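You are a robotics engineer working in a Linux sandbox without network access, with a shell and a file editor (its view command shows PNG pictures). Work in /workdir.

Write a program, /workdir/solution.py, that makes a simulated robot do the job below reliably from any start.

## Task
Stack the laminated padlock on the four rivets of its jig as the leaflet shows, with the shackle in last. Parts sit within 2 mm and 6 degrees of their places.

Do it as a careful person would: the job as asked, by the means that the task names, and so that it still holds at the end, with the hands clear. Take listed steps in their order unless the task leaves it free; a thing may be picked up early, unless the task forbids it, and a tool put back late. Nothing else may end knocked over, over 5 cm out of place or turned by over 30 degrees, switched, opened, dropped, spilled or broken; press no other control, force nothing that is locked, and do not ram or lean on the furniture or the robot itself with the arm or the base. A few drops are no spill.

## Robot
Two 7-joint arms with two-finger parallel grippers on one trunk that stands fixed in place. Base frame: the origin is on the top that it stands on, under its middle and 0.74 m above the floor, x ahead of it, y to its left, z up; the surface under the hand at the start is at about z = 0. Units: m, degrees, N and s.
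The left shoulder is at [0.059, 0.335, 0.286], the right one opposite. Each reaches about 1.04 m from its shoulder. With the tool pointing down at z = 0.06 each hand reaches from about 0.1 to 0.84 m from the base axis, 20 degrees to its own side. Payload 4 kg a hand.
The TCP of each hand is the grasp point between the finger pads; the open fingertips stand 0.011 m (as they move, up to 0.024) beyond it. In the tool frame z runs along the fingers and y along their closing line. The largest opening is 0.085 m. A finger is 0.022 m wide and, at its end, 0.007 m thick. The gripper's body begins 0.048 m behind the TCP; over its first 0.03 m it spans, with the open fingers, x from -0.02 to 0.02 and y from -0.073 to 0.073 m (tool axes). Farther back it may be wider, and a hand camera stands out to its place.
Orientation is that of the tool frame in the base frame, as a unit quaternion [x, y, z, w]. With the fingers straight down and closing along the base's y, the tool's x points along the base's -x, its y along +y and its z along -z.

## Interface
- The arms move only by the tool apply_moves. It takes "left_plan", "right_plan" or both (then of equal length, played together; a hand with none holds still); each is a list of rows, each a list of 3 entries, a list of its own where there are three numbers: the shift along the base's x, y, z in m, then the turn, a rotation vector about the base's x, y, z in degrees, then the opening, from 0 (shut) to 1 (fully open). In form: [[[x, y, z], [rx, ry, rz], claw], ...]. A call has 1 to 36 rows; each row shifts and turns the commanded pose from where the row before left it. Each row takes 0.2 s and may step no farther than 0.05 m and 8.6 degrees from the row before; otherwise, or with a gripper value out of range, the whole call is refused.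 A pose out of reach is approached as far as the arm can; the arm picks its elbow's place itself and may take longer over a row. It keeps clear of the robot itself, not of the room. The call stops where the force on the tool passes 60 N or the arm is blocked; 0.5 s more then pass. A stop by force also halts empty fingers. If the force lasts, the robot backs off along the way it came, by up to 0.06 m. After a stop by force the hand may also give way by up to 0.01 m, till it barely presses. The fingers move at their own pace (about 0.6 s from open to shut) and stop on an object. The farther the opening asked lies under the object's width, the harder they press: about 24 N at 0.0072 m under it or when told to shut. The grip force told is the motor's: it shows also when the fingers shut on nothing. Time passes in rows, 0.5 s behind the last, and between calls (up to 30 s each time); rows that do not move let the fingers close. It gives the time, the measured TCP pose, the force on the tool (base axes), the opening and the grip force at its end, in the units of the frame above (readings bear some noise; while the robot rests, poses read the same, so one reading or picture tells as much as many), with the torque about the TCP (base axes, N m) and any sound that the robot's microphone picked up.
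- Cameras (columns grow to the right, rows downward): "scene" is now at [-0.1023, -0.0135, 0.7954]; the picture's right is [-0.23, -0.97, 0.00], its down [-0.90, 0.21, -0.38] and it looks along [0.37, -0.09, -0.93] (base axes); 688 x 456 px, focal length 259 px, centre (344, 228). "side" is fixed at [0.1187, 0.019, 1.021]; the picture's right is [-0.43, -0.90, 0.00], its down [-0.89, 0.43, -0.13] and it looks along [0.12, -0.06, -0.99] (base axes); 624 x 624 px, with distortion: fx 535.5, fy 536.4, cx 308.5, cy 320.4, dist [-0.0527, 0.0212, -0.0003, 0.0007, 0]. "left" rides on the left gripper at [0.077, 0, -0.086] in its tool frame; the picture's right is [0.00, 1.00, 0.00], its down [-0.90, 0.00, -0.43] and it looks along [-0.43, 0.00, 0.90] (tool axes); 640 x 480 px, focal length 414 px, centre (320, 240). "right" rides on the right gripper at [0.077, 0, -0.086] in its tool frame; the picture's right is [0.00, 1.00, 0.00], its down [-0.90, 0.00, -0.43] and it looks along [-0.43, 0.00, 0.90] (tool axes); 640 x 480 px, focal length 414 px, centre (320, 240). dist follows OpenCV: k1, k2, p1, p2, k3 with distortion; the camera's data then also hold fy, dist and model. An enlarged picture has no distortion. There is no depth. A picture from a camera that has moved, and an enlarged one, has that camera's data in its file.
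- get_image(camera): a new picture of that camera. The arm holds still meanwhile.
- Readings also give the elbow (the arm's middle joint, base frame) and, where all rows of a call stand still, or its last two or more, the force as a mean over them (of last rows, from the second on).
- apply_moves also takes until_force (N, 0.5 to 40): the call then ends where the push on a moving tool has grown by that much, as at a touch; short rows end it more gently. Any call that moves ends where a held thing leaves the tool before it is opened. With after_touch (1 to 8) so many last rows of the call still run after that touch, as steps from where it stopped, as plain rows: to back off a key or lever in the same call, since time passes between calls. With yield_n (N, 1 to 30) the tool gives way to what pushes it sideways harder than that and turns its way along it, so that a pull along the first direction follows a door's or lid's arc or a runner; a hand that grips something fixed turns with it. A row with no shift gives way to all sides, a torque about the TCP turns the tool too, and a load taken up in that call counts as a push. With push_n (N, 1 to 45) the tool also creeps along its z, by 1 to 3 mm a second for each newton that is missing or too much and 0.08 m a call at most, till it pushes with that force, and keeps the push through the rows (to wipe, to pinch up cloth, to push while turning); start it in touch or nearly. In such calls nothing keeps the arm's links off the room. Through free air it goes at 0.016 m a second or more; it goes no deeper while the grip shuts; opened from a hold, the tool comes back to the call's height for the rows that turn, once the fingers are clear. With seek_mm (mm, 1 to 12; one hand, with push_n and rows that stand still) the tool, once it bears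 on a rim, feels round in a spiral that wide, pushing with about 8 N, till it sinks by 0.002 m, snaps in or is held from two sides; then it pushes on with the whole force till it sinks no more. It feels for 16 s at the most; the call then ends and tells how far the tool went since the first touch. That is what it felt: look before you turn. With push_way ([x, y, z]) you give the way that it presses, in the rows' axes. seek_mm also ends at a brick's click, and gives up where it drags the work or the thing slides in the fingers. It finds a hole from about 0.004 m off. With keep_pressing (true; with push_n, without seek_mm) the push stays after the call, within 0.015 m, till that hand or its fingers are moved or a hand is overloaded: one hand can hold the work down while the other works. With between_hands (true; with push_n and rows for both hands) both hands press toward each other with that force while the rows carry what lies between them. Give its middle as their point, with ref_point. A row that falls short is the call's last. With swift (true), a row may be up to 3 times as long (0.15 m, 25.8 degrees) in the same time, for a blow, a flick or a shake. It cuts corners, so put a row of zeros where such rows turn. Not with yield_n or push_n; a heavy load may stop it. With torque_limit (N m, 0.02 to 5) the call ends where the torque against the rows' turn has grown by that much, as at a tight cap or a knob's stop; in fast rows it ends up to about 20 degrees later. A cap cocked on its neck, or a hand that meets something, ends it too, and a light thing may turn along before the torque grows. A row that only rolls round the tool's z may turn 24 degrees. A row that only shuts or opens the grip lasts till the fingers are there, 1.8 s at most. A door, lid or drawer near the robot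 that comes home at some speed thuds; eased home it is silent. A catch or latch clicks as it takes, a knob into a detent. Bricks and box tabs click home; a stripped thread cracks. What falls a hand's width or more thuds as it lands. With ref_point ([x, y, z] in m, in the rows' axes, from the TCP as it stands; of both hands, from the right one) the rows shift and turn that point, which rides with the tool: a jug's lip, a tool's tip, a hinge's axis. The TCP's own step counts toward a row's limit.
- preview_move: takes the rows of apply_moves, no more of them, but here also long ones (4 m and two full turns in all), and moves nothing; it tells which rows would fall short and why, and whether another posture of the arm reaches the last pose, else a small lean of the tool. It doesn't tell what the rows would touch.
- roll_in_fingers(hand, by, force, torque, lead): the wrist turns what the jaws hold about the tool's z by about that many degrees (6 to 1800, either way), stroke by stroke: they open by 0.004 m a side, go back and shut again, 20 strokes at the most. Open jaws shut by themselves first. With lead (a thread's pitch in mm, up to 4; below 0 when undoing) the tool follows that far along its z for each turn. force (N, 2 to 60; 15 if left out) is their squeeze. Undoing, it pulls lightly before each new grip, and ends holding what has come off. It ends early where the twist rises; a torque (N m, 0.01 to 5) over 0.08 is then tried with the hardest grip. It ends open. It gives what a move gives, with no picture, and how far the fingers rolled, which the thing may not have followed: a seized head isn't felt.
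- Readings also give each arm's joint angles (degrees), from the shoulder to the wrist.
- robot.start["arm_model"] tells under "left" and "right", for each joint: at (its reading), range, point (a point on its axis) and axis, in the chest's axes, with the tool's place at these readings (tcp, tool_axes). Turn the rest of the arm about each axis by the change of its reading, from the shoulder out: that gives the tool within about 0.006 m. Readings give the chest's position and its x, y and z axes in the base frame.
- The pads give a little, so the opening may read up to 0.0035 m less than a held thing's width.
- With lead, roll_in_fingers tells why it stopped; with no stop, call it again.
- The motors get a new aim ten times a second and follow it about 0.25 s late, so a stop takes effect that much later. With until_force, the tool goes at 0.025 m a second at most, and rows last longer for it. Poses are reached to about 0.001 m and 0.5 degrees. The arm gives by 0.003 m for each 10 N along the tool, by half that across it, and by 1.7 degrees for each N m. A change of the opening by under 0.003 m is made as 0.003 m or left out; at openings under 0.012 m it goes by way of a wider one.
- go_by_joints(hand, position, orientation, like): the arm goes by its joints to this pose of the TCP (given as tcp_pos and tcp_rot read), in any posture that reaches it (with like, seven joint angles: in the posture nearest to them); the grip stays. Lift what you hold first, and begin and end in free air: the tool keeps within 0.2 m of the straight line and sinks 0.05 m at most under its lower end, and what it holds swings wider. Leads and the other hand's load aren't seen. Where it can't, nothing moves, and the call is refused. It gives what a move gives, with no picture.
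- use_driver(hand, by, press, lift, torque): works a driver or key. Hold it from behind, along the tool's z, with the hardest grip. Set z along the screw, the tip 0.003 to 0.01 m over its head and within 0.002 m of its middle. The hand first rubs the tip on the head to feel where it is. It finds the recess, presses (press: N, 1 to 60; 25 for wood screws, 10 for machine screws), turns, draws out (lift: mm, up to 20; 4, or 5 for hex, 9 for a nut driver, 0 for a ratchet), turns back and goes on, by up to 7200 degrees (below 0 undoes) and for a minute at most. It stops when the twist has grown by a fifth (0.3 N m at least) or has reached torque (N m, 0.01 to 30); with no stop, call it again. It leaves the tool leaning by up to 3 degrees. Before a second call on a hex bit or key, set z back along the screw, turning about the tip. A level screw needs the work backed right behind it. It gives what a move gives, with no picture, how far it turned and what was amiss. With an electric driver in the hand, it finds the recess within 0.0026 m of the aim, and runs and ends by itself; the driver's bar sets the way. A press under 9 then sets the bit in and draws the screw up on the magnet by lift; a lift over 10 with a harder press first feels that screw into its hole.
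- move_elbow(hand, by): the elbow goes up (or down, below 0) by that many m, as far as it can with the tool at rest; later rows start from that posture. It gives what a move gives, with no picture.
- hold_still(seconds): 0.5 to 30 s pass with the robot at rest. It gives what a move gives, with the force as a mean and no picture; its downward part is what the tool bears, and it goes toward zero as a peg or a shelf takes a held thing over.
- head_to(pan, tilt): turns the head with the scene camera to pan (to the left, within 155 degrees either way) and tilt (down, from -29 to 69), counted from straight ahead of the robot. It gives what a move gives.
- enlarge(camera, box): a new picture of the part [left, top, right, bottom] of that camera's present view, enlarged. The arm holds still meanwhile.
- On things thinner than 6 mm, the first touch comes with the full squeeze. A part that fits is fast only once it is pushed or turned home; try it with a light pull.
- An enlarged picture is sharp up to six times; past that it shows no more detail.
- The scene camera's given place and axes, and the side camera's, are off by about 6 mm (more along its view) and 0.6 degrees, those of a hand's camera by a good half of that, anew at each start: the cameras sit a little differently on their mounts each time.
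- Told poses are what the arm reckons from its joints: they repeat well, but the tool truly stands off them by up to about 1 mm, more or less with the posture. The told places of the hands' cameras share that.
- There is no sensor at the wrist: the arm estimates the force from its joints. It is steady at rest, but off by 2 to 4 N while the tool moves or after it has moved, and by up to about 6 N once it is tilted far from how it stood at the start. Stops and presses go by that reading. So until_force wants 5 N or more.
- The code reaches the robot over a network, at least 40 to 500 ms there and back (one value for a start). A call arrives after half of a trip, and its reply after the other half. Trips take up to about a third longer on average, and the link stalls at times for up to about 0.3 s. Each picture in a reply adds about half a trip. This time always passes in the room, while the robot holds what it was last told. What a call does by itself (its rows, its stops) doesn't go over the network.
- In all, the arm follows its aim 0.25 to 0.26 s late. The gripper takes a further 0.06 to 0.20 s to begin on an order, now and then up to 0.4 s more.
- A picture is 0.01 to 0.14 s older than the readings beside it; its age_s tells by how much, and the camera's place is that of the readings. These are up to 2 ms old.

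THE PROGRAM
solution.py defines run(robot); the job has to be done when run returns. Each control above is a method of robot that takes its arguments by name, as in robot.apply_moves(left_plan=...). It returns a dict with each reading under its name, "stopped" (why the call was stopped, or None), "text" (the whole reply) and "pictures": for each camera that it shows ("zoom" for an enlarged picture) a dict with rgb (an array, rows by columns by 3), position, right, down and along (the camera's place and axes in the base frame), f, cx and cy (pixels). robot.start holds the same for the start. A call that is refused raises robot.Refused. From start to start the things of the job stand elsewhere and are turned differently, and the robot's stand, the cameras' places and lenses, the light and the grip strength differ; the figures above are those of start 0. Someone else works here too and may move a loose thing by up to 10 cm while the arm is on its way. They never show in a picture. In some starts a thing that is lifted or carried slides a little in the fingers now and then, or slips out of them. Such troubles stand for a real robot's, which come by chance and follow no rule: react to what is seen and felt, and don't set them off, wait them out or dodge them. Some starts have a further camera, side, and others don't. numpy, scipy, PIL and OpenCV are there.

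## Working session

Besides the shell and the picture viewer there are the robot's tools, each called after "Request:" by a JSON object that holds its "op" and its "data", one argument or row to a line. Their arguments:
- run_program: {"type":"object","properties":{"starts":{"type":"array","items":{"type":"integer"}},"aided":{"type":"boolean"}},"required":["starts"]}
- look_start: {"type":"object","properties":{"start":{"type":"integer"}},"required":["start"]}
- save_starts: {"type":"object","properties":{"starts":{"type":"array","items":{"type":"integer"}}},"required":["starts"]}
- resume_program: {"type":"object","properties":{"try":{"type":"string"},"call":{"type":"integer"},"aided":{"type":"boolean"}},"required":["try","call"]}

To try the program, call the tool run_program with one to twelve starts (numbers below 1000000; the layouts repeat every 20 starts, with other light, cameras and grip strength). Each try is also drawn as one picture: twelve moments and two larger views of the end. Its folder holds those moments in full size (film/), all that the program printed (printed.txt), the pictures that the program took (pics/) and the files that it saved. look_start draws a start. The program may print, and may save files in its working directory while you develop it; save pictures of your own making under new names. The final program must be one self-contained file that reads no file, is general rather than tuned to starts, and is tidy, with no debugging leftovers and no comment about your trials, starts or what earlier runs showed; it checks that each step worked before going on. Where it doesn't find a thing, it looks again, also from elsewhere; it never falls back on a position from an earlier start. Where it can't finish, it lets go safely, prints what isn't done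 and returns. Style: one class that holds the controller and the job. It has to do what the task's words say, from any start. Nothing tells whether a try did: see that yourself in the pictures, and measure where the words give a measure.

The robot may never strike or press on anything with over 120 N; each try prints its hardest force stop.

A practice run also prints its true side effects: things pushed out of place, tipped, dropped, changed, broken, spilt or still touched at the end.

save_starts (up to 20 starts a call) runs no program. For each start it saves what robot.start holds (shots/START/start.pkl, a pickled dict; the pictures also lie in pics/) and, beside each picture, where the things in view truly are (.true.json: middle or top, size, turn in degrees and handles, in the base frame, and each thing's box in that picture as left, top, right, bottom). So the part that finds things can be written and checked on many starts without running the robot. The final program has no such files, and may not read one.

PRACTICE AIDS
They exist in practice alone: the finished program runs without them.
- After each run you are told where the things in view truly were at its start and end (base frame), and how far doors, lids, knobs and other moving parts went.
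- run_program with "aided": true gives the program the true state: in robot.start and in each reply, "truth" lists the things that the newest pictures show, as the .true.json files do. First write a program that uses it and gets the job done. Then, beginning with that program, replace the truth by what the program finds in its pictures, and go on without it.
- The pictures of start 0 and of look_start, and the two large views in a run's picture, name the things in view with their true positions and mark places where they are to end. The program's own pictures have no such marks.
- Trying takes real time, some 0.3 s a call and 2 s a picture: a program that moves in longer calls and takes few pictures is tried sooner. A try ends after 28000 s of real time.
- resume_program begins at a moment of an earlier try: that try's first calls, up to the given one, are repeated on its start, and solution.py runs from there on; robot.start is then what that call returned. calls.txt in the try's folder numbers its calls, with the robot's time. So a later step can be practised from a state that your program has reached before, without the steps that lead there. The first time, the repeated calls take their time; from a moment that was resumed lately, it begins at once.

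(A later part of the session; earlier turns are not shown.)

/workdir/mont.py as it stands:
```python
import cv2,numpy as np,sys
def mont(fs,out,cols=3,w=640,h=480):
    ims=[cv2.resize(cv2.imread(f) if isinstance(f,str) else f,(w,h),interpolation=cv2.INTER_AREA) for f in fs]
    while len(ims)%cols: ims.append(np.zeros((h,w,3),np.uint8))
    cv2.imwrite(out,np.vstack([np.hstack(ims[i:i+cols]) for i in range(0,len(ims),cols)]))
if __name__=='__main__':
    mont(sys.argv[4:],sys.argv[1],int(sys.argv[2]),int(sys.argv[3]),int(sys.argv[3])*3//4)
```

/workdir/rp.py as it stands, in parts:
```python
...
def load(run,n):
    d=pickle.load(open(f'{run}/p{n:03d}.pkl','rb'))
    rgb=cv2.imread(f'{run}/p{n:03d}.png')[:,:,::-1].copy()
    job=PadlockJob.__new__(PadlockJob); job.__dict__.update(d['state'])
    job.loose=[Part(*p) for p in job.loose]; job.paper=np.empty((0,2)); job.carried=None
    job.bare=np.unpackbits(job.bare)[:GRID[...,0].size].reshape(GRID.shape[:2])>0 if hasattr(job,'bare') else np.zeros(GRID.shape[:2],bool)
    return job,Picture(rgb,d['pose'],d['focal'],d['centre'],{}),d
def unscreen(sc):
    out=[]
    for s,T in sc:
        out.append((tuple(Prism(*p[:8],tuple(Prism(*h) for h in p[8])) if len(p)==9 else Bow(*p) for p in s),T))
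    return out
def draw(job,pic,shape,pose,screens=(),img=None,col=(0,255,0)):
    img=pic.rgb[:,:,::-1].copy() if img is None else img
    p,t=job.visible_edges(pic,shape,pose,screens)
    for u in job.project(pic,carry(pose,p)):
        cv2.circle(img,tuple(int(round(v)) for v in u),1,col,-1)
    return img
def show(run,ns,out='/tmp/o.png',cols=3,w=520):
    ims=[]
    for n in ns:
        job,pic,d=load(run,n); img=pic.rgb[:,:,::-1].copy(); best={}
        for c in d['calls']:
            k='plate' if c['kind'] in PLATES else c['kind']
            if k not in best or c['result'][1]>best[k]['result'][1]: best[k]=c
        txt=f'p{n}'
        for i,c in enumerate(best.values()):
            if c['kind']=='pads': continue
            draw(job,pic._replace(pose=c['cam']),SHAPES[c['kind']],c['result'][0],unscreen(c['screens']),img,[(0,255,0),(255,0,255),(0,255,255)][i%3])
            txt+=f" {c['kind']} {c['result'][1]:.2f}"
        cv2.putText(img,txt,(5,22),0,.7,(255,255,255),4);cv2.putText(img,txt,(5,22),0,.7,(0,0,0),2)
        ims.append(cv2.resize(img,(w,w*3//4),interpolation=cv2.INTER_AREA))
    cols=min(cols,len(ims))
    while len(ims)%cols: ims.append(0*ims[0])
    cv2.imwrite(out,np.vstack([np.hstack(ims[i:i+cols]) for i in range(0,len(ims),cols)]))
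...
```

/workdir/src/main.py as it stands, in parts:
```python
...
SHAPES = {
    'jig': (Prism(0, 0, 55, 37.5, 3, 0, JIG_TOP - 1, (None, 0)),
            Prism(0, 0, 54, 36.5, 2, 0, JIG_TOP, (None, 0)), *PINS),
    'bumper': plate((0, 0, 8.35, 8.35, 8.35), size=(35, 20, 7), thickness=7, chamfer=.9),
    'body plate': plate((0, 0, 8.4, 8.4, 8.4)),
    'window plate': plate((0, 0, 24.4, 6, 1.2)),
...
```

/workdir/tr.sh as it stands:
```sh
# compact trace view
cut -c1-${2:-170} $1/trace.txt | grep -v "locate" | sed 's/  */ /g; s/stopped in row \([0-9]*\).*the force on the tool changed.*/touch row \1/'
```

Request:
{"op": "run_program", "data": {
  "starts": [19,11,13,14,15,16,17,18],
  "aided": true
}}

```text
start 19: the program ran to its end; ended at 480 s after 228 calls; force stops 0; side effects: none; picture: runs/019_start19/film.png
truly, at the start (base frame, m): blue bumper middle [0.182, -0.19, 0.021], turned -96.0 degrees; silver body plate middle [0.182, 0.12, 0.019], turned -92.0 degrees; silver body plate middle [0.329, 0.21, 0.019], turned -92.0 degrees; silver body plate middle [0.188, 0.308, 0.019], turned -92.0 degrees; silver body plate middle [0.254, 0.118, 0.019], turned -92.0 degrees; silver body plate middle [0.257, 0.212, 0.019], turned -92.0 degrees; black window plate middle [0.326, 0.116, 0.019], turned -92.0 degrees; black window plate middle [0.259, 0.306, 0.019], turned -92.0 degrees; black window plate middle [0.254, -0.197, 0.019], turned -96.0 degrees; gold top plate middle [0.185, 0.214, 0.019], turned -92.0 degrees; gold top plate middle [0.331, 0.304, 0.019], turned -92.0 degrees; brass lock core middle [0.34, -0.358, 0.008], turned -8.0 degrees; red locking bar middle [0.245, -0.285, 0.015], turned -96.0 degrees; loose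 shackle middle [0.322, -0.24, 0.045], turned -96.0 degrees; laminated padlock leaflet middle [0.52, -0.035, 0.133], turned -92.0 degrees; plate board middle [0.257, 0.212, 0.009], turned -92.0 degrees
truly, at the end (base frame, m): blue bumper middle [0.287, -0.03, 0.02], turned -89.0 degrees; silver body plate middle [0.287, -0.03, 0.033], turned -89.0 degrees; silver body plate middle [0.287, -0.03, 0.025], turned -89.0 degrees; silver body plate middle [0.287, -0.03, 0.037], turned -89.0 degrees; silver body plate middle [0.287, -0.03, 0.029], turned -89.0 degrees; silver body plate middle [0.287, -0.03, 0.041], turned -89.0 degrees; black window plate middle [0.326, 0.116, 0.019], turned -92.0 degrees; black window plate middle [0.259, 0.306, 0.019], turned -92.0 degrees; black window plate middle [0.254, -0.197, 0.019], turned -96.0 degrees; gold top plate middle [0.185, 0.214, 0.019], turned -92.0 degrees; gold top plate middle [0.331, 0.304, 0.019], turned -92.0 degrees; brass lock core middle [0.287, -0.03, 0.033], turned 146.0 degrees; red locking bar middle [0.245, -0.285, 0.015], turned -96.0 degrees; loose shackle middle [0.322, -0.24, 0.045], turned -96.0 degrees; padlock parts board middle [0.25, -0.233, 0.012], turned -96.0 degrees; plate board middle [0.257, 0.212, 0.009], turned -92.0 degrees
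retry core 16; retry core 16; retry core 16; retry core 16; retry core 16; retry core 16; retry core 16; retry core 16; retry core 16; retry core 16; retry core 16; retry core 16; retry core 16; retry core 16; retry core 16; Stopped: the core did not get to its place. Not stacked: core, window plate, bar, window plate, window plate, top plate, top plate, shackle

start 11: the program ran to its end; ended at 396 s after 222 calls; force stops 0; side effects: none; picture: runs/019_start11/film.png
truly, at the start (base frame, m): blue bumper middle [0.175, -0.239, 0.021], turned -81.0 degrees; silver body plate middle [0.204, 0.091, 0.019], turned -81.0 degrees; silver body plate middle [0.333, 0.206, 0.019], turned -81.0 degrees; silver body plate middle [0.176, 0.277, 0.019], turned -81.0 degrees; silver body plate middle [0.276, 0.102, 0.019], turned -81.0 degrees; silver body plate middle [0.261, 0.195, 0.019], turned -81.0 degrees; black window plate middle [0.347, 0.113, 0.019], turned -81.0 degrees; black window plate middle [0.247, 0.288, 0.019], turned -81.0 degrees; black window plate middle [0.246, -0.228, 0.019], turned -81.0 degrees; gold top plate middle [0.19, 0.184, 0.019], turned -81.0 degrees; gold top plate middle [0.318, 0.298, 0.019], turned -81.0 degrees; brass lock core middle [0.366, -0.12, 0.017], turned 4.0 degrees; red locking bar middle [0.262, -0.285, 0.015], turned -170.0 degrees; loose shackle middle [0.323, -0.253, 0.045], turned -81.0 degrees; laminated padlock leaflet middle [0.518, -0.068, 0.133], turned -93.0 degrees; plate board middle [0.261, 0.195, 0.009], turned -81.0 degrees
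truly, at the end (base frame, m): blue bumper middle [0.285, -0.03, 0.02], turned -90.0 degrees; silver body plate middle [0.285, -0.029, 0.033], turned -90.0 degrees; silver body plate middle [0.285, -0.029, 0.029], turned -90.0 degrees; silver body plate middle [0.285, -0.029, 0.041], turned -90.0 degrees; silver body plate middle [0.285, -0.029, 0.025], turned -90.0 degrees; silver body plate middle [0.285, -0.029, 0.037], turned -90.0 degrees; black window plate middle [0.285, -0.03, 0.053], turned -90.0 degrees; black window plate middle [0.285, -0.03, 0.045], turned -90.0 degrees; black window plate middle [0.285, -0.03, 0.049], turned -90.0 degrees; gold top plate middle [0.285, -0.029, 0.061], turned -90.0 degrees; gold top plate middle [0.285, -0.029, 0.057], turned -90.0 degrees; brass lock core middle [0.286, -0.03, 0.033], turned 33.0 degrees; red locking bar middle [0.285, -0.029, 0.049], turned 90.0 degrees; loose shackle middle [0.286, -0.029, 0.079], turned -90.0 degrees; padlock parts board middle [0.252, -0.263, 0.012], turned -81.0 degrees; plate board middle [0.261, 0.195, 0.009], turned -81.0 degrees
The padlock is stacked.

start 13: the program ran to its end; ended at 454 s after 229 calls; force stops 0; side effects: none; picture: runs/019_start13/film.png
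truly, at the start (base frame, m): blue bumper middle [0.178, -0.205, 0.021], turned -89.0 degrees; silver body plate middle [0.187, 0.113, 0.019], turned -84.0 degrees; silver body plate middle [0.32, 0.221, 0.019], turned -84.0 degrees; silver body plate middle [0.167, 0.3, 0.019], turned -84.0 degrees; silver body plate middle [0.258, 0.12, 0.019], turned -84.0 degrees; silver body plate middle [0.249, 0.214, 0.019], turned -84.0 degrees; black window plate middle [0.33, 0.128, 0.019], turned -84.0 degrees; black window plate middle [0.239, 0.307, 0.019], turned -84.0 degrees; black window plate middle [0.25, -0.204, 0.019], turned -89.0 degrees; gold top plate middle [0.177, 0.206, 0.019], turned -84.0 degrees; gold top plate middle [0.311, 0.315, 0.019], turned -84.0 degrees; brass lock core middle [0.356, -0.103, 0.017], turned -93.0 degrees; red locking bar middle [0.271, -0.297, 0.015], turned 46.0 degrees; loose shackle middle [0.323, -0.239, 0.045], turned -89.0 degrees; laminated padlock leaflet middle [0.511, 0.004, 0.133], turned -95.0 degrees; plate board middle [0.249, 0.214, 0.009], turned -84.0 degrees
truly, at the end (base frame, m): blue bumper middle [0.285, -0.029, 0.02], turned -90.0 degrees; silver body plate middle [0.285, -0.029, 0.037], turned -90.0 degrees; silver body plate middle [0.285, -0.03, 0.029], turned -90.0 degrees; silver body plate middle [0.285, -0.029, 0.041], turned -90.0 degrees; silver body plate middle [0.285, -0.029, 0.025], turned -90.0 degrees; silver body plate middle [0.286, -0.029, 0.033], turned -90.0 degrees; black window plate middle [0.285, -0.029, 0.053], turned -90.0 degrees; black window plate middle [0.285, -0.029, 0.045], turned -90.0 degrees; black window plate middle [0.285, -0.03, 0.049], turned -90.0 degrees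; gold top plate middle [0.286, -0.029, 0.057], turned -90.0 degrees; gold top plate middle [0.286, -0.029, 0.061], turned -90.0 degrees; brass lock core middle [0.285, -0.03, 0.033], turned -56.0 degrees; red locking bar middle [0.285, -0.03, 0.049], turned 90.0 degrees; loose shackle middle [0.286, -0.029, 0.079], turned -90.0 degrees; padlock parts board middle [0.251, -0.24, 0.012], turned -89.0 degrees; plate board middle [0.249, 0.214, 0.009], turned -84.0 degrees
The padlock is stacked.

start 14: the program ran to its end; ended at 405 s after 225 calls; force stops 0; side effects: none; picture: runs/019_start14/film.png
truly, at the start (base frame, m): blue bumper middle [0.185, -0.205, 0.021], turned -87.0 degrees; silver body plate middle [0.177, 0.092, 0.019], turned -94.0 degrees; silver body plate middle [0.328, 0.175, 0.019], turned -94.0 degrees; silver body plate middle [0.191, 0.279, 0.019], turned -94.0 degrees; silver body plate middle [0.249, 0.086, 0.019], turned -94.0 degrees; silver body plate middle [0.256, 0.18, 0.019], turned -94.0 degrees; black window plate middle [0.321, 0.081, 0.019], turned -94.0 degrees; black window plate middle [0.263, 0.274, 0.019], turned -94.0 degrees; black window plate middle [0.257, -0.201, 0.019], turned -87.0 degrees; gold top plate middle [0.184, 0.186, 0.019], turned -94.0 degrees; gold top plate middle [0.335, 0.269, 0.019], turned -94.0 degrees; brass lock core middle [0.4, -0.111, 0.017], turned -164.0 degrees; red locking bar middle [0.309, -0.284, 0.015], turned 95.0 degrees; loose shackle middle [0.331, -0.233, 0.045], turned -87.0 degrees; laminated padlock leaflet middle [0.531, -0.048, 0.133], turned -91.0 degrees; padlock parts board middle [0.259, -0.237, 0.012], turned -87.0 degrees
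truly, at the end (base frame, m): blue bumper middle [0.286, -0.031, 0.02], turned -90.0 degrees; silver body plate middle [0.286, -0.031, 0.033], turned -90.0 degrees; silver body plate middle [0.286, -0.031, 0.025], turned -90.0 degrees; silver body plate middle [0.286, -0.031, 0.037], turned -90.0 degrees; silver body plate middle [0.286, -0.031, 0.029], turned -90.0 degrees; silver body plate middle [0.286, -0.031, 0.041], turned -90.0 degrees; black window plate middle [0.286, -0.031, 0.045], turned -90.0 degrees; black window plate middle [0.285, -0.031, 0.053], turned -90.0 degrees; black window plate middle [0.285, -0.031, 0.049], turned -90.0 degrees; gold top plate middle [0.286, -0.031, 0.057], turned -90.0 degrees; gold top plate middle [0.286, -0.031, 0.061], turned -90.0 degrees; brass lock core middle [0.286, -0.031, 0.033], turned 123.0 degrees; red locking bar middle [0.286, -0.032, 0.049], turned 90.0 degrees; loose shackle middle [0.286, -0.031, 0.079], turned -90.0 degrees; padlock parts board middle [0.259, -0.237, 0.012], turned -87.0 degrees; plate board middle [0.256, 0.18, 0.009], turned -94.0 degrees
The padlock is stacked.

start 15: the program ran to its end; ended at 418 s after 225 calls; force stops 0; side effects: none; picture: runs/019_start15/film.png
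truly, at the start (base frame, m): blue bumper middle [0.222, -0.253, 0.021], turned -86.0 degrees; silver body plate middle [0.214, 0.088, 0.019], turned -99.0 degrees; silver body plate middle [0.37, 0.159, 0.019], turned -99.0 degrees; silver body plate middle [0.242, 0.274, 0.019], turned -99.0 degrees; silver body plate middle [0.285, 0.077, 0.019], turned -99.0 degrees; silver body plate middle [0.299, 0.17, 0.019], turned -99.0 degrees; black window plate middle [0.356, 0.066, 0.019], turned -99.0 degrees; black window plate middle [0.313, 0.263, 0.019], turned -99.0 degrees; black window plate middle [0.294, -0.249, 0.019], turned -86.0 degrees; gold top plate middle [0.228, 0.181, 0.019], turned -99.0 degrees; gold top plate middle [0.384, 0.252, 0.019], turned -99.0 degrees; brass lock core middle [0.541, -0.374, 0.017], turned 41.0 degrees; red locking bar middle [0.305, -0.305, 0.015], turned -1.0 degrees; loose shackle middle [0.368, -0.28, 0.045], turned -86.0 degrees; laminated padlock leaflet middle [0.555, -0.09, 0.133], turned -90.0 degrees; plate board middle [0.299, 0.17, 0.009], turned -99.0 degrees
truly, at the end (base frame, m): blue bumper middle [0.336, -0.08, 0.02], turned -90.0 degrees; silver body plate middle [0.336, -0.08, 0.037], turned -90.0 degrees; silver body plate middle [0.336, -0.08, 0.025], turned -91.0 degrees; silver body plate middle [0.336, -0.08, 0.041], turned -90.0 degrees; silver body plate middle [0.336, -0.08, 0.029], turned -90.0 degrees; silver body plate middle [0.336, -0.08, 0.033], turned -90.0 degrees; black window plate middle [0.336, -0.08, 0.045], turned -90.0 degrees; black window plate middle [0.336, -0.08, 0.053], turned -90.0 degrees; black window plate middle [0.336, -0.08, 0.049], turned -90.0 degrees;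 gold top plate middle [0.336, -0.08, 0.061], turned -90.0 degrees; gold top plate middle [0.336, -0.08, 0.057], turned -90.0 degrees; brass lock core middle [0.336, -0.08, 0.033], turned 12.0 degrees; red locking bar middle [0.336, -0.081, 0.049], turned -90.0 degrees; loose shackle middle [0.336, -0.08, 0.079], turned -90.0 degrees; padlock parts board middle [0.296, -0.285, 0.012], turned -86.0 degrees; plate board middle [0.299, 0.17, 0.009], turned -99.0 degrees
The padlock is stacked.

start 16: the program ran to its end; ended at 447 s after 224 calls; force stops 0; side effects: none; picture: runs/019_start16/film.png
truly, at the start (base frame, m): blue bumper middle [0.187, -0.213, 0.021], turned -88.0 degrees; silver body plate middle [0.183, 0.104, 0.019], turned -95.0 degrees; silver body plate middle [0.335, 0.185, 0.019], turned -95.0 degrees; silver body plate middle [0.2, 0.291, 0.019], turned -95.0 degrees; silver body plate middle [0.254, 0.098, 0.019], turned -95.0 degrees; silver body plate middle [0.263, 0.191, 0.019], turned -95.0 degrees; black window plate middle [0.326, 0.091, 0.019], turned -95.0 degrees; black window plate middle [0.272, 0.285, 0.019], turned -95.0 degrees; black window plate middle [0.259, -0.21, 0.019], turned -88.0 degrees; gold top plate middle [0.191, 0.198, 0.019], turned -95.0 degrees; gold top plate middle [0.343, 0.278, 0.019], turned -95.0 degrees; brass lock core middle [0.37, -0.188, 0.026], turned 151.0 degrees; red locking bar middle [0.263, -0.298, 0.015], turned -88.0 degrees; loose shackle middle [0.332, -0.243, 0.045], turned -88.0 degrees; laminated padlock leaflet middle [0.514, -0.046, 0.133], turned -89.0 degrees; plate board middle [0.263, 0.191, 0.009], turned -95.0 degrees
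truly, at the end (base frame, m): blue bumper middle [0.286, -0.03, 0.02], turned -90.0 degrees; silver body plate middle [0.286, -0.03, 0.033], turned -90.0 degrees; silver body plate middle [0.286, -0.03, 0.025], turned -90.0 degrees; silver body plate middle [0.286, -0.03, 0.041], turned -90.0 degrees; silver body plate middle [0.286, -0.03, 0.029], turned -89.0 degrees; silver body plate middle [0.286, -0.03, 0.037], turned -90.0 degrees; black window plate middle [0.286, -0.03, 0.045], turned -90.0 degrees; black window plate middle [0.286, -0.03, 0.053], turned -90.0 degrees; black window plate middle [0.286, -0.03, 0.049], turned -90.0 degrees; gold top plate middle [0.286, -0.03, 0.057], turned -90.0 degrees; gold top plate middle [0.286, -0.03, 0.061], turned -90.0 degrees; brass lock core middle [0.286, -0.03, 0.033], turned -169.0 degrees; red locking bar middle [0.286, -0.03, 0.049], turned -90.0 degrees; loose shackle middle [0.286, -0.03, 0.079], turned -90.0 degrees; padlock parts board middle [0.26, -0.246, 0.012], turned -87.0 degrees; plate board middle [0.263, 0.191, 0.009], turned -95.0 degrees
retry window plate 51; retry window plate 51; The padlock is stacked.

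start 17: the program ran to its end; ended at 1547 s after 831 calls; force stops 0; side effects: none; picture: runs/019_start17/film.png
truly, at the start (base frame, m): blue bumper middle [0.285, -0.223, 0.021], turned -88.0 degrees; silver body plate middle [0.274, 0.084, 0.019], turned -91.0 degrees; silver body plate middle [0.42, 0.176, 0.019], turned -91.0 degrees; silver body plate middle [0.277, 0.272, 0.019], turned -91.0 degrees; silver body plate middle [0.346, 0.083, 0.019], turned -91.0 degrees; silver body plate middle [0.348, 0.177, 0.019], turned -91.0 degrees; black window plate middle [0.418, 0.082, 0.019], turned -91.0 degrees; black window plate middle [0.349, 0.271, 0.019], turned -91.0 degrees; black window plate middle [0.357, -0.221, 0.019], turned -88.0 degrees; gold top plate middle [0.276, 0.178, 0.019], turned -91.0 degrees; gold top plate middle [0.421, 0.27, 0.019], turned -91.0 degrees; brass lock core middle [0.414, -0.124, 0.017], turned 102.0 degrees; red locking bar middle [0.354, -0.292, 0.015], turned -124.0 degrees; loose shackle middle [0.43, -0.255, 0.045], turned -88.0 degrees; plate board middle [0.348, 0.177, 0.009], turned -91.0 degrees; laminated padlock leaflet middle [0.615, 0.005, 0.133], turned -85.0 degrees
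truly, at the end (base frame, m): blue bumper middle [0.391, -0.027, 0.02], turned -91.0 degrees; silver body plate middle [0.391, -0.027, 0.037], turned -91.0 degrees; silver body plate middle [0.391, -0.027, 0.025], turned -91.0 degrees; silver body plate middle [0.391, -0.027, 0.041], turned -91.0 degrees; silver body plate middle [0.391, -0.027, 0.029], turned -91.0 degrees; silver body plate middle [0.391, -0.027, 0.033], turned -91.0 degrees; black window plate middle [0.415, 0.044, 0.023], turned -93.0 degrees; black window plate middle [0.391, -0.028, 0.045], turned -91.0 degrees; black window plate middle [0.415, 0.045, 0.019], turned -94.0 degrees; gold top plate middle [0.276, 0.178, 0.019], turned -91.0 degrees; gold top plate middle [0.422, 0.27, 0.019], turned -91.0 degrees; brass lock core middle [0.392, -0.027, 0.033], turned 12.0 degrees; red locking bar middle [0.39, -0.027, 0.051], turned -93.0 degrees; loose shackle middle [0.43, -0.255, 0.045], turned -88.0 degrees; padlock parts board middle [0.358, -0.257, 0.012], turned -88.0 degrees; plate board middle [0.348, 0.177, 0.009], turned -91.0 degrees
retry bar 43; LOST window plate after 3.4s, moved [-19.7 -77.6 114.1], to jig [ 10.8  34.2 144.1]
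retry window plate 47; retry window plate 47; retry window plate 47; retry window plate 47; retry window plate 47; retry window plate 47; retry window plate 47; retry window plate 47; retry window plate 47; retry window plate 47; retry window plate 47; retry window plate 47; retry window plate 47; LOST window plate after 2.6s, moved [ -0.8  -0.9 108.5], to jig [ 21.9  70.8 143.9]
retry window plate 47; retry window plate 47; Stopped: the window plate did not get to its place. Not stacked: window plate, window plate, top plate, top plate, shackle

start 18: the program ran to its end; ended at 474 s after 258 calls; force stops 0; side effects: none; picture: runs/019_start18/film.png
truly, at the start (base frame, m): blue bumper middle [0.182, -0.314, 0.021], turned -88.0 degrees; silver body plate middle [0.167, 0.011, 0.019], turned -99.0 degrees; silver body plate middle [0.325, 0.08, 0.019], turned -99.0 degrees; silver body plate middle [0.198, 0.196, 0.019], turned -99.0 degrees; silver body plate middle [0.239, -0.001, 0.019], turned -99.0 degrees; silver body plate middle [0.254, 0.092, 0.019], turned -99.0 degrees; black window plate middle [0.31, -0.012, 0.019], turned -99.0 degrees; black window plate middle [0.269, 0.185, 0.019], turned -99.0 degrees; black window plate middle [0.254, -0.311, 0.019], turned -88.0 degrees; gold top plate middle [0.182, 0.103, 0.019], turned -99.0 degrees; gold top plate middle [0.34, 0.173, 0.019], turned -99.0 degrees; brass lock core middle [0.436, -0.43, 0.017], turned 130.0 degrees; red locking bar middle [0.257, -0.398, 0.015], turned -88.0 degrees; loose shackle middle [0.327, -0.343, 0.045], turned -88.0 degrees; laminated padlock leaflet middle [0.521, -0.131, 0.133], turned -88.0 degrees; padlock parts board middle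 [0.255, -0.346, 0.012], turned -88.0 degrees
truly, at the end (base frame, m): blue bumper middle [0.287, -0.13, 0.02], turned -90.0 degrees; silver body plate middle [0.287, -0.131, 0.033], turned -90.0 degrees; silver body plate middle [0.287, -0.13, 0.025], turned -91.0 degrees; silver body plate middle [0.287, -0.13, 0.041], turned -90.0 degrees; silver body plate middle [0.287, -0.13, 0.029], turned -90.0 degrees; silver body plate middle [0.287, -0.13, 0.037], turned -90.0 degrees; black window plate middle [0.287, -0.13, 0.045], turned -90.0 degrees; black window plate middle [0.287, -0.13, 0.053], turned -90.0 degrees; black window plate middle [0.287, -0.13, 0.049], turned -90.0 degrees; gold top plate middle [0.287, -0.13, 0.061], turned -90.0 degrees; gold top plate middle [0.287, -0.13, 0.057], turned -90.0 degrees; brass lock core middle [0.287, -0.131, 0.033], turned 130.0 degrees; red locking bar middle [0.287, -0.13, 0.049], turned -90.0 degrees; loose shackle middle [0.286, -0.13, 0.079], turned -90.0 degrees; padlock parts board middle [0.255, -0.346, 0.012], turned -88.0 degrees
LOST top plate after 2.7s, moved [  8.8 -18.3 112.8], to jig [-95.5 214.9 144.4]
retry top plate 59; LOST top plate after 3.3s, moved [  60.1 -124.7  110.8], to jig [-47.1  97.4 144.9]
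retry top plate 59; The padlock is stacked.
```

```bash
cd /workdir; sh tr.sh runs/019_start19 170 | grep -A62 "ADD body plate 39 True" | cut -c1-170; grep -n "locate" runs/019_start19/trace.txt | tail -12 | cut -c1-150
```

```text
ADD body plate 39 True t=216.7 cpu=16
 plan core [ 343.7 -342. 7.9] right (180, 16, 32) cost 22.1 final False yaw -278>-90 ok True
 recognise p45 core 0.78 [ 342.5 -340.7 7.9 -7.4 -0. 90. ]
 move right t=229.6 ok [-0.3 -0.1 0.5 0. 0.2 0.1] F [1.0, 1.3, 2.2] w 27.1 
 squeeze t=231.2 w 15.5 force 33.4
 pick [ -15. -0. 33.3 -90. 0.2 -122. ] w 15.5 jig [285.6 -30. -0.9 90.9 0. 0. ]
 move right t=247.5 ok [-0.3 0.3 1.3 0.3 0. 0.2] F [0.9, 2.4, 5.6] w 15.5 
 set_down None
ADD core 16 False t=250.8 cpu=17
 plan core [296.5 402.5 0. ] right (180, 16, -10) cost 7.0 final True yaw -90>-89 ok True
 recognise p46 core 0.86 [296.8 402.6 0. 175. -0. 0. ]
 move right t=259.6 ok [-0.1 -0.8 -1.6 -0.3 0.2 -0. ] F [0.0, 0.2, 2.3] w 26.4 
 squeeze t=261.5 w 15.8 force 37.9
 pick [ -2.7 0.1 43.9 -90. -0.2 -170.3] w 15.8 jig [285.6 -30. -0.9 90.9 0. 0. ]
 measure [ -2.7 -0.2 42.9 -89.9 0.5 -169.8] w 15.8 jig [286.9 -30.3 -0.7 90.7 0. 0. ]
 move right t=273.4 SHORT [-0.4 0. 3. 0.1 0. 0.1] F [0.8, 0.9, 3.3] w 15.8 touch row 21
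 lower True
 confirm False
 insert None
 scan right (None,) [318.9 -44.3 219.4] missing {'core': 1} leaflet [423.2 -35.3 0. -1.5 -63. -0. ] mount [[-0.14, 5.35, 0.13, -0.2, -0.09, 0.11], [-0.54, 5.49, -0
 scan right (None,) [379.4 34.8 269. ] missing {'core': 1} leaflet [423.2 -35.3 0. -1.5 -63. -0. ] mount [[-0.14, 5.35, 0.13, -0.2, -0.09, 0.11], [-0.54, 5.49, -0
 scan right (None,) [ 275.3 -121.5 269.1] missing {'core': 1} leaflet [423.2 -35.3 0. -1.5 -63. -0. ] mount [[-0.14, 5.35, 0.13, -0.2, -0.09, 0.11], [-0.54, 5.49,
 confirm False
 rummage p54 True [306.8 -28.3 9.3 22.5 -28.1 -7.5]
ADD core 16 False t=290.7 cpu=35
 scan right (None,) [330.3 -37.4 219.4] missing {'core': 1} leaflet [423.2 -35.3 0. -1.5 -63. -0. ] mount [[-0.14, 5.35, 0.13, -0.2, -0.09, 0.11], [-0.54, 5.49, -0
 scan right (None,) [389.8 32.4 269.3] missing {'core': 1} leaflet [423.3 -34.5 0. -1.5 -63. -0. ] mount [[-0.14, 5.35, 0.13, -0.2, -0.09, 0.11], [-0.54, 5.49, -0
 scan right (None,) [ 290.5 -107.5 269.4] missing {'core': 1} leaflet [423.3 -34.5 0. -1.5 -63. -0. ] mount [[-0.14, 5.35, 0.13, -0.2, -0.09, 0.11], [-0.54, 5.49,
 confirm False
 rummage p60 True [308. -28.4 7. 121.3 12.6 -26.2]
ADD core 16 False t=327.5 cpu=61
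 plan core [308. -28.4 7. ] right (210, 16, -10) cost 15.1 final True yaw -119>-89 ok True
 recognise p61 core 0.62 [286.9 -30. 17. 129.3 -0. 0. ]
 pick None w 27.1 jig [287.4 -30.3 -2.8 90.7 0. 0. ]
ADD core 16 False t=349.6 cpu=62
 plan core [286.9 -30. 17. ] right (210, 16, 0) cost 0.3 final True yaw -111>-89 ok True
 recognise p62 core 0.56 [287.4 -29.9 17. 134.2 -0. 0. ]
 move right t=358.4 SHORT [-0. -0.4 5.9 -0.1 0.1 0.1] F [-0.5, -0.4, 1.5] w 27.1 touch row 17
 move right t=359.8 SHORT [ 0.1 -0.1 5.9 -0.1 0.1 0.1] F [0.3, 1.7, 2.0] w 27.1 touch row 3
 pick None w 27.1 jig [287.4 -30.3 -2.8 90.7 0. 0. ]
ADD core 16 False t=361.4 cpu=63
 plan core [287.4 -29.9 17. ] right (240, 16, 0) cost 0.4 final True yaw -76>-89 ok True
 recognise p63 core 0.59 [287.5 -30. 17. 134.2 0. 0. ]
 move right t=369.1 SHORT [ 0. -0.1 6. -0.2 -0. -0.1] F [-1.4, 0.8, 1.5] w 27.1 touch row 16
 move right t=370.5 SHORT [ 0. -0.1 6. -0.2 -0. -0.1] F [-0.7, 1.5, 1.8] w 27.1 touch row 3
 pick None w 27.1 jig [287.4 -30.3 -2.8 90.7 0. 0. ]
ADD core 16 False t=372.0 cpu=63
 plan core [287.5 -30. 17. ] right (240, 16, 0) cost 2.1 final True yaw -76>-89 ok True
 recognise p64 core 0.61 [287.4 -30.2 17. 139.2 0. 0. ]
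 move right t=379.0 SHORT [ 0.2 0.4 5.9 -0.1 -0.1 -0. ] F [-0.4, 1.5, 2.4] w 27.1 touch row 15
 move right t=380.4 SHORT [ 0.3 0.7 5.9 0. -0. -0. ] F [-0.3, 1.0, 1.4] w 27.1 touch row 3
 pick None w 27.1 jig [287.4 -30.3 -2.8 90.7 0. 0. ]
ADD core 16 False t=381.9 cpu=64
 plan core [287.4 -30.2 17. ] right (60, 16, 0) cost 2.2 final True yaw -251>-269 ok True
 recognise p65 core 0.59 [286.1 -26.1 9. 134.2 -0. -0. ]
 move right t=393.1 SHORT [ 0.3 0.5 14. -0.1 -0.3 0.1] F [0.4, -0.3, 2.7] w 27.1 touch row 13
 move right t=394.5 SHORT [ 0.3 0.5 14. -0.1 -0.3 0.1] F [0.6, -0.9, 2.2] w 27.1 touch row 3
 pick None w 27.1 jig [287.4 -30.3 -2.8 90.7 0. 0. ]
ADD core 16 False t=396.0 cpu=65
 plan core [286.1 -26.1 9. ] right (60, 16, 0) cost 5.2 final True yaw -256>-269 ok True
 recognise p66 core 0.72 [282.6 -17.2 12.7 141.5 -22.5 -11.3]
 pick None w 27.1 jig [287.4 -30.3 -2.8 90.7 0. 0. ]
ADD core 16 False t=398.1 cpu=66
238:      locate p67 core 0.60/28 [287.3 -29.7  18.3 144.2   0.    0. ] d0 [ 1.8 -6.   7.2 -0.   0.   5. ]
239:      locate p67 core 0.70/33 [285.7 -35.9  19.6 145.6   4.9  13. ] d0 [ -1.6  -5.8   2.6 -13.4   3.5   0.9]
244:      locate p68 core 0.58/27 [287.4 -29.8  17.  149.2  -0.    0. ] d0 [ 0.1  0.2 -0.  -0.   0.   5. ]
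245:      locate p68 core 0.64/27 [281.4 -39.2  16.8 148.9  -0.   22. ] d0 [ -6.   -9.3  -0.2 -18.9  11.4  -0.3]
252:      locate p69 core 0.57/26 [287.3 -29.6  17.8 149.2   0.    0. ] d0 [-0.1  0.3  0.8 -0.   0.   0. ]
253:      locate p69 core 0.58/27 [286.9 -30.   17.8 149.1  -0.3   1.2] d0 [-0.4 -0.1  0.8 -0.9  0.8 -0.2]
260:      locate p70 core 0.59/29 [287.5 -25.4   7.9 154.2  -0.   -0. ] d0 [ 0.3  4.5 -9.1  0.   0.   5. ]
261:      locate p70 core 0.62/32 [287.3 -24.3   7.1 149.2  -1.3  -1.1] d0 [-0.1  1.5 -1.9  1.6  0.6 -5.1]
268:      locate p71 core 0.60/29 [287.2 -25.4   7.8 154.2  -0.   -0. ] d0 [-0.3  0.4 -1.2  0.   0.  -0. ]
269:      locate p71 core 0.62/32 [287.  -24.4   7.4 159.2  -0.9  -1.5] d0 [-0.1  1.5 -1.6  1.8  0.2  5. ]
276:      locate p72 core 0.58/28 [286.8 -25.4   7.4 159.2  -0.   -0. ] d0 [-0.3  0.5 -1.6  0.  -0.   5. ]
277:      locate p72 core 0.62/32 [286.7 -24.5   7.1 159.2  -0.9  -1.5] d0 [-0.2  1.6 -1.9  1.7  0.3 -0.1]
```

```bash
cd /workdir && sed 's/  */ /g; s/stopped in row \([0-9]*\).*the force on the tool changed.*/touch row \1/' runs/019_start17/trace.txt | grep -A75 "ADD window plate 43 True" | cut -c1-150
```

```text
ADD window plate 43 True t=271.6 cpu=18
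 plan bar [ 354.9 -291.9 9. ] right (270, 11, 0) cost 2.5 final True yaw -124>-90 ok True
 locate p52 bar 0.95/69 [ 354.6 -292.1 8.6 55.6 -0. -0. ] d0 [-0.3 -0.2 -0.4 0. -0. -0.2]
 recognise p52 bar 0.95 [ 354.7 -291.9 9. 55.6 -0. -0. ]
 move right t=282.6 ok [-0.2 0.3 -0.3 -0.1 0.1 0.1] F [-2.5, 0.4, 2.6] w 22.0 
 squeeze t=284.2 w 10.8 force 21.9
 pick [ -0.1 0. 29.5 0.1 0.1 179.9] w 10.8 jig [388.4 -28.9 0.4 89.9 0. 0. ]
 locate p53 plain 0.63/128 [387.9 -30. 1.1 89.9 0. 0. ] d0 [-0.4 -1. 0.7 -0. 0. 0. ]
 measure [ -1.5 0. 30.3 0.1 0.4 179.9] w 10.8 jig [387.9 -30. 1.1 89.9 0. 0. ]
 move right t=293.5 SHORT [ 0.4 -0. 6.3 -0.1 -0.2 -0.2] F [-1.8, -2.1, 2.8] w 10.8 touch row 15
 move right t=295.1 SHORT [ 0.5 0.1 6.1 0. -0.2 0.3] F [-2.7, -4.5, 13.6] w 10.8 
 lower False
 move right t=296.4 SHORT [-1. 0.1 -5.4 -0. 0.3 -0. ] F [-1.3, -1.6, -1.2] w 10.8 [ 43.9 33.1 1.9 103.1 -1.2 44.2 48.9]
 locate p54 plain 0.57/97 [388.5 -28.7 0.4 90.1 0. -0. ] d0 [ 0.5 1.3 -0.7 -0. -0. 0.2]
 measure [ -1.3 -0. 31. 0.1 0.3 179.9] w 10.8 jig [388.5 -28.7 0.4 90.1 0. 0. ]
 locate p55 bar 0.83/26 [ -1.6 0. 31.3 0.2 0.1 179.9] d0 [-1.4 0. 1.8 -0.1 -0. 0. ]
 locate p55 plain 0.67/146 [388.4 -29.3 0.6 90.1 0. -0. ] d0 [-0.1 -0.6 0.3 -0. -0. -0.1]
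 measure [ 0.6 -0.1 28.8 0.2 1.5 179.9] w 10.8 jig [388.4 -29.3 0.6 90.1 0. 0. ]
 move right t=301.9 SHORT [ 0. 0.4 7.9 0.2 -0.4 0.1] F [-3.4, 0.8, 1.7] w 10.8 touch row 13
 move right t=303.7 SHORT [ 0.3 0.2 7.8 0.2 -0. 0.1] F [-3.0, 0.5, 2.1] w 10.8 touch row 4
 lower False
 locate p56 plain 0.72/177 [388.1 -29.5 0.9 89.9 0. -0. ] d0 [-0.3 -0.2 0.3 -0. -0. -0.2]
 measure [ -0.6 0.1 30.1 0.2 1. 179.9] w 10.8 jig [388.1 -29.5 0.9 89.9 0. 0. ]
 move right t=309.2 SHORT [ 0.2 0.3 6.3 -0. -0. -0.2] F [-2.1, -1.2, 2.2] w 10.8 touch row 14
 move right t=310.7 SHORT [ 0.4 0.3 6.1 0.2 -0.3 -0.2] F [-3.3, -2.4, 13.4] w 10.8 
 lower False
 move right t=312.1 SHORT [-0.7 -1. -5.6 -0.2 0.2 -0. ] F [-2.4, -1.8, 0.6] w 10.8 [ 43.7 33.3 1.3 102.9 0.1 44.7 47.1]
 locate p57 plain 0.62/122 [387.8 -29.7 0.9 89.6 0. 0. ] d0 [-0.3 -0.2 -0. -0. 0. -0.2]
 measure [ -0.6 -0. 30.1 0.3 1.1 179.8] w 10.8 jig [387.8 -29.7 0.9 89.6 0. 0. ]
 locate p58 plain 0.66/147 [387.7 -30. 0.8 89.8 0. 0. ] d0 [-0.1 -0.2 -0.1 -0. 0. 0.2]
 measure [ -1.4 0.1 31. 0.2 0.5 179.8] w 10.8 jig [387.7 -30. 0.8 89.8 0. 0. ]
 move right t=317.4 SHORT [ 0.2 0.4 8.7 -0.2 0.1 0.4] F [-1.4, -1.0, 2.7] w 10.8 touch row 12
 move right t=319.4 SHORT [ 0.8 0.2 8.4 0.5 -0. -0.2] F [-1.2, 0.3, 1.2] w 10.8 touch row 5
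 lower False
 locate p59 plain 0.71/163 [388. -29.9 0.8 89.8 0. 0. ] d0 [ 0.3 0.1 -0. -0. 0. 0. ]
 measure [ -0.4 -0.1 29.4 0.1 0.4 -180. ] w 10.8 jig [388. -29.9 0.8 89.8 0. 0. ]
 move right t=325.6 SHORT [-0.3 -0.3 7.3 0. 0.1 -0.1] F [-2.7, -1.2, 3.0] w 10.8 touch row 16
 move right t=327.3 SHORT [-0.4 0. 7.2 0.1 -0.2 0.1] F [-3.4, 0.3, 1.4] w 10.8 touch row 4
 lower False
 locate p60 plain 0.71/171 [387.9 -29.2 0.4 89.8 -0. -0. ] d0 [-0.1 0.7 -0.3 0. -0. -0.1]
 measure [ -1.3 0. 30.4 0.2 -0.1 179.9] w 10.8 jig [387.9 -29.2 0.4 89.8 0. 0. ]
 move right t=332.1 SHORT [ 0. 0.1 11.2 -0.4 -0.3 0. ] F [-2.1, -0.6, 3.5] w 10.8 touch row 10
 move right t=333.9 SHORT [ 0. 0.5 10.7 -0. 0.3 0. ] F [-2.6, -0.6, 2.2] w 10.8 touch row 5
 lower False
 locate p61 plain 0.72/164 [387.9 -29.7 0.7 89.9 0. 0. ] d0 [-0. -0.5 0.3 -0. 0. 0.1]
 measure [ -0.3 -0.1 30.9 0. -0.3 -180. ] w 10.8 jig [387.9 -29.7 0.7 89.9 0. 0. ]
 move right t=339.0 SHORT [-0.1 -0.4 10.1 -0.2 -0. 0.1] F [0.0, -0.5, 3.5] w 10.8 touch row 12
 move right t=341.0 SHORT [ 0.1 -0.2 10. 0. -0.1 0.2] F [-1.2, 1.8, 2.2] w 10.8 touch row 6
 lower False
 locate p62 plain 0.68/153 [388.2 -29.9 0.6 89.9 0. 0. ] d0 [ 0.3 -0.2 -0.1 -0. 0. -0. ]
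 measure [ -0.2 -0.2 30.6 -0. -0.4 -180. ] w 10.8 jig [388.2 -29.9 0.6 89.9 0. 0. ]
 move right t=346.3 SHORT [-0.3 0.7 10.3 0.3 -0. 0.1] F [-2.0, -0.2, 2.7] w 10.8 touch row 13
 move right t=348.2 SHORT [-0.2 0.6 10.2 0.2 0.1 -0.2] F [-1.8, -0.4, 2.1] w 10.8 touch row 6
 lower False
 move right t=356.4 SHORT [-0.8 -0.5 3.4 -0.1 0.1 -0.1] F [-2.1, 1.1, 2.1] w 10.8 touch row 12
 move right t=357.8 SHORT [ 0.6 -0.2 3.4 -0.1 0.1 -0.1] F [-2.4, 1.5, 2.0] w 10.8 touch row 3
 set_down None
 insert None
ADD bar 43 False t=360.7 cpu=21
 plan bar [ 354.7 -291.9 9. ] right (90, 11, 0) cost 3.6 final True yaw -304>-270 ok True
 locate p63 bar 0.96/69 [ 354.7 -292.2 8.7 56.4 0. -0. ] d0 [ 0. -0.3 -0.3 -0. 0. 0.7]
 recognise p63 bar 0.96 [ 354.6 -292.3 9. 56.3 0. -0. ]
 move right t=372.5 ok [ 0. 0. -0.6 0.2 -0. -0.1] F [-0.5, 1.0, 2.6] w 22.0 
 squeeze t=374.2 w 10.8 force 22.3
 pick [ 0.1 -0. 29.2 179.9 -0.2 180. ] w 10.8 jig [388.2 -29.9 0.6 89.9 0. 0. ]
 locate p64 plain 0.62/122 [388. -29.9 0.7 89.8 0. -0. ] d0 [-0.2 -0. 0. -0. -0. -0.1]
 measure [ 0.1 0.1 29.6 179.8 0.2 179.9] w 10.8 jig [388. -29.9 0.7 89.8 0. 0. ]
 move right t=383.1 SHORT [ 0.5 -0.4 9.4 0. 0. 0. ] F [-2.3, 0.2, 2.7] w 10.8 touch row 13
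 move right t=384.9 SHORT [ 0.2 0.2 8.8 -0.1 -0.1 0. ] F [-2.7, 0.4, 1.7] w 10.8 touch row 5
 lower False
 locate p65 plain 0.61/118 [388.1 -29.6 1. 89.8 0. -0. ] d0 [ 0.1 0.3 0.3 -0. -0. 0. ]
 measure [ 0.1 0. 29.6 179.7 0.5 179.9] w 10.8 jig [388.1 -29.6 1. 89.8 0. 0. ]
 move right t=390.6 SHORT [ 0.4 0.3 6. -0.2 -0.1 0.1] F [-2.6, 1.3, 3.3] w 10.8 touch row 15
 move right t=392.0 SHORT [0.5 0.3 5.8 0.3 0. 0.1] F [-3.6, 0.5, 14.4] w 10.8 
 lower True
 move right t=395.4 SHORT [-1.3 -1. -6.2 -0. -0.1 0. ] F [-2.6, 0.0, -0.4] w 16.1 [ 63.4 35.5 31.4 104.3 -24.3 47.3 -110.4]
```

```bash
cd /workdir && grep -B1 "confirm" runs/019_start19/trace.txt | grep core | cut -c1-150; python3 - <<'E'
from rp import *
import mont
ims=[]
for run,n in (('019_start19',48),('019_start19',53),('019_start19',62),('019_start17',51),('019_start17',53),('019_start17',66)):
    job,pic,d=load('runs/'+run,n); img=pic.rgb[:,:,::-1].copy()
    for c in d['calls']:
        if c['kind'] in SHAPES: draw(job,pic._replace(pose=c['cam']),SHAPES[c['kind']],c['result'][0],unscreen(c['screens']),img)
    cv2.putText(img,f'{run}:{n}',(5,22),0,.7,(255,255,255),2); ims.append(img)
mont.mont(ims,'/tmp/o.png',3,520,390)
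E
sed 's/  */ /g; s/stopped in row \([0-9]*\).*the force on the tool changed.*/touch row \1/' runs/019_start17/trace.txt | grep -B22 "ADD window plate 43 True" | cut -c1-150;  grep -h -B1 "confirm" runs/019*/trace.txt | grep "core\|bar" | cut -c1-150
```

```text
      locate p48 core 0.69/27 [287.8 -28.7  22.   90.6   0.3  -0.7] d0 [ 0.8  1.6  6.6 -0.3 -0.7  0. ]
      locate p53 core 0.79/36 [286.5 -29.9  18.7  90.7  -0.1   0.1] d0 [0.9 0.7 3.8 0.1 0.1 0. ]
      locate p59 core 0.83/40 [287.4 -30.1  17.6  90.7   0.4  -0.5] d0 [ 0.   0.1  4.4 -0.4 -0.5  0. ]
 locate p47 plain 0.53/74 [387.6 -29.1 -0.8 89.7 -0. -0. ] d0 [ 1.3 0.3 0.3 0. -0. 0.2]
 measure [ -0.8 -0.1 41.5 -60.1 0.2 -179.7] w 16.1 jig [387.6 -29.1 -0.8 89.7 0. 0. ]
 move right t=241.2 SHORT [-0.3 0.1 3.2 0.2 0. 0. ] F [-3.5, 0.5, 3.1] w 16.1 touch row 21
 lower True
 locate p48 core 0.73/31 [388.4 -30.6 19.5 89.8 -0.9 -0.5] d0 [ 0.7 -1.5 4.3 0.9 -0.5 0. ]
 confirm True
 insert None
ADD core 16 True t=244.3 cpu=17
 plan window plate [348.9 270.3 17. ] right (180, 64, 0) cost 0.8 final True yaw -181>-180 ok True
 locate p49 plain 0.89/206 [350.1 271.8 16.5 89. -0. -0. ] d0 [ 1.1 1.5 -0.5 0. -0. 0. ]
 recognise p49 window plate 0.88 [350.2 271.8 16.9 89. -0. -0. ]
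 move right t=255.4 ok [-0. -0.6 -1.3 -0. 0. -0. ] F [-2.5, -0.6, 2.3] w 75.2 
 squeeze t=257.2 w 64.0 force 18.8
 pick [ 0. -0. 13.2 -90. 0. 180. ] w 64.0 jig [387.6 -29.1 -0.8 89.7 0. 0. ]
 locate p50 plain 0.60/104 [387.1 -29.3 -0.5 89.7 0. -0. ] d0 [-0.5 -0.2 0.2 -0. -0. -0.1]
 measure [ -1.8 0. 13.6 -89.8 0.2 -179.7] w 64.0 jig [387.1 -29.3 -0.5 89.7 0. 0. ]
 move right t=265.4 SHORT [-0.8 -0.3 21.7 0.1 -0.1 -0.3] F [-1.5, -0.4, 0.6] w 64.0 touch row 8
 move right t=268.4 ok [-0.1 0.1 2.5 0.1 -0. 0.2] F [-6.1, -1.1, 8.6] w 64.0 
 lower True
 locate p51 window plate 0.82/207 [388. -29. 43.4 89.9 -0.1 -0.5] d0 [ 0.9 0.3 1. 0.1 -0.5 0.2]
 confirm True
 insert None
ADD window plate 43 True t=271.6 cpu=18
      locate p47 core 0.76/33 [285.6 -27.6  19.5  89.9  -0.   -0.4] d0 [ 0.7  1.6  3.6  0.  -0.4 -0. ]
      locate p53 bar 0.86/55 [285.2 -30.1  43.7  89.7   0.7  -0. ] d0 [-0.1 -0.4  1.5 -0.7 -0.   0.2]
      locate p46 core 0.77/34 [285.8 -29.3  18.4  89.7   0.1  -0.2] d0 [-0.1  0.7  2.  -0.1 -0.2 -0. ]
      locate p52 bar 0.82/50 [286.1 -31.6  44.3  89.9   1.6   0.5] d0 [ 0.1 -1.5  0.8 -1.6  0.5  0. ]
      locate p45 core 0.79/35 [286.6 -31.8  19.7  89.9   1.7  -0.4] d0 [-0.1 -0.2  3.  -1.7 -0.4  0. ]
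      locate p53 bar 0.91/53 [285.8 -33.6  44.9  90.1   2.    0.1] d0 [ 0.  -1.4  1.5 -2.   0.1  0.2]
      locate p50 core 0.71/29 [336.3 -79.8  18.4  90.   -1.6  -0.2] d0 [ 0.  -1.4  2.3  1.6 -0.2  0. ]
      locate p56 bar 0.93/62 [335.3 -81.7  43.7  90.4   1.1   0.2] d0 [-0.3 -1.1  1.  -1.1  0.2  0.6]
      locate p44 core 0.79/35 [285.5 -28.9  17.6  90.4   0.5   0.4] d0 [-0.2  0.1  2.1 -0.5  0.4  0. ]
      locate p50 bar 0.87/67 [285.5 -32.7  45.9  89.9   1.9   1. ] d0 [-0.5 -1.5  3.2 -1.9  1.1  0.2]
      locate p48 core 0.73/31 [388.4 -30.6  19.5  89.8  -0.9  -0.5] d0 [ 0.7 -1.5  4.3  0.9 -0.5  0. ]
      locate p66 bar 0.42/7 [386.5 -30.2  45.3  89.7   0.8  -0.1] d0 [-1.6 -0.6  1.3 -0.8 -0.1 -0.1]
      locate p53 core 0.82/37 [ 286.7 -130.    16.    89.9    0.2   -0.2] d0 [-0.  -0.7  0.8 -0.2 -0.2 -0. ]
      locate p59 bar 0.89/52 [ 287.6 -132.3   45.3   89.6    2.1    0.1] d0 [ 0.2 -1.6  2.2 -2.1  0.1 -0.2]
      locate p48 core 0.69/27 [287.8 -28.7  22.   90.6   0.3  -0.7] d0 [ 0.8  1.6  6.6 -0.3 -0.7  0. ]
      locate p53 core 0.79/36 [286.5 -29.9  18.7  90.7  -0.1   0.1] d0 [0.9 0.7 3.8 0.1 0.1 0. ]
      locate p59 core 0.83/40 [287.4 -30.1  17.6  90.7   0.4  -0.5] d0 [ 0.   0.1  4.4 -0.4 -0.5  0. ]
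```

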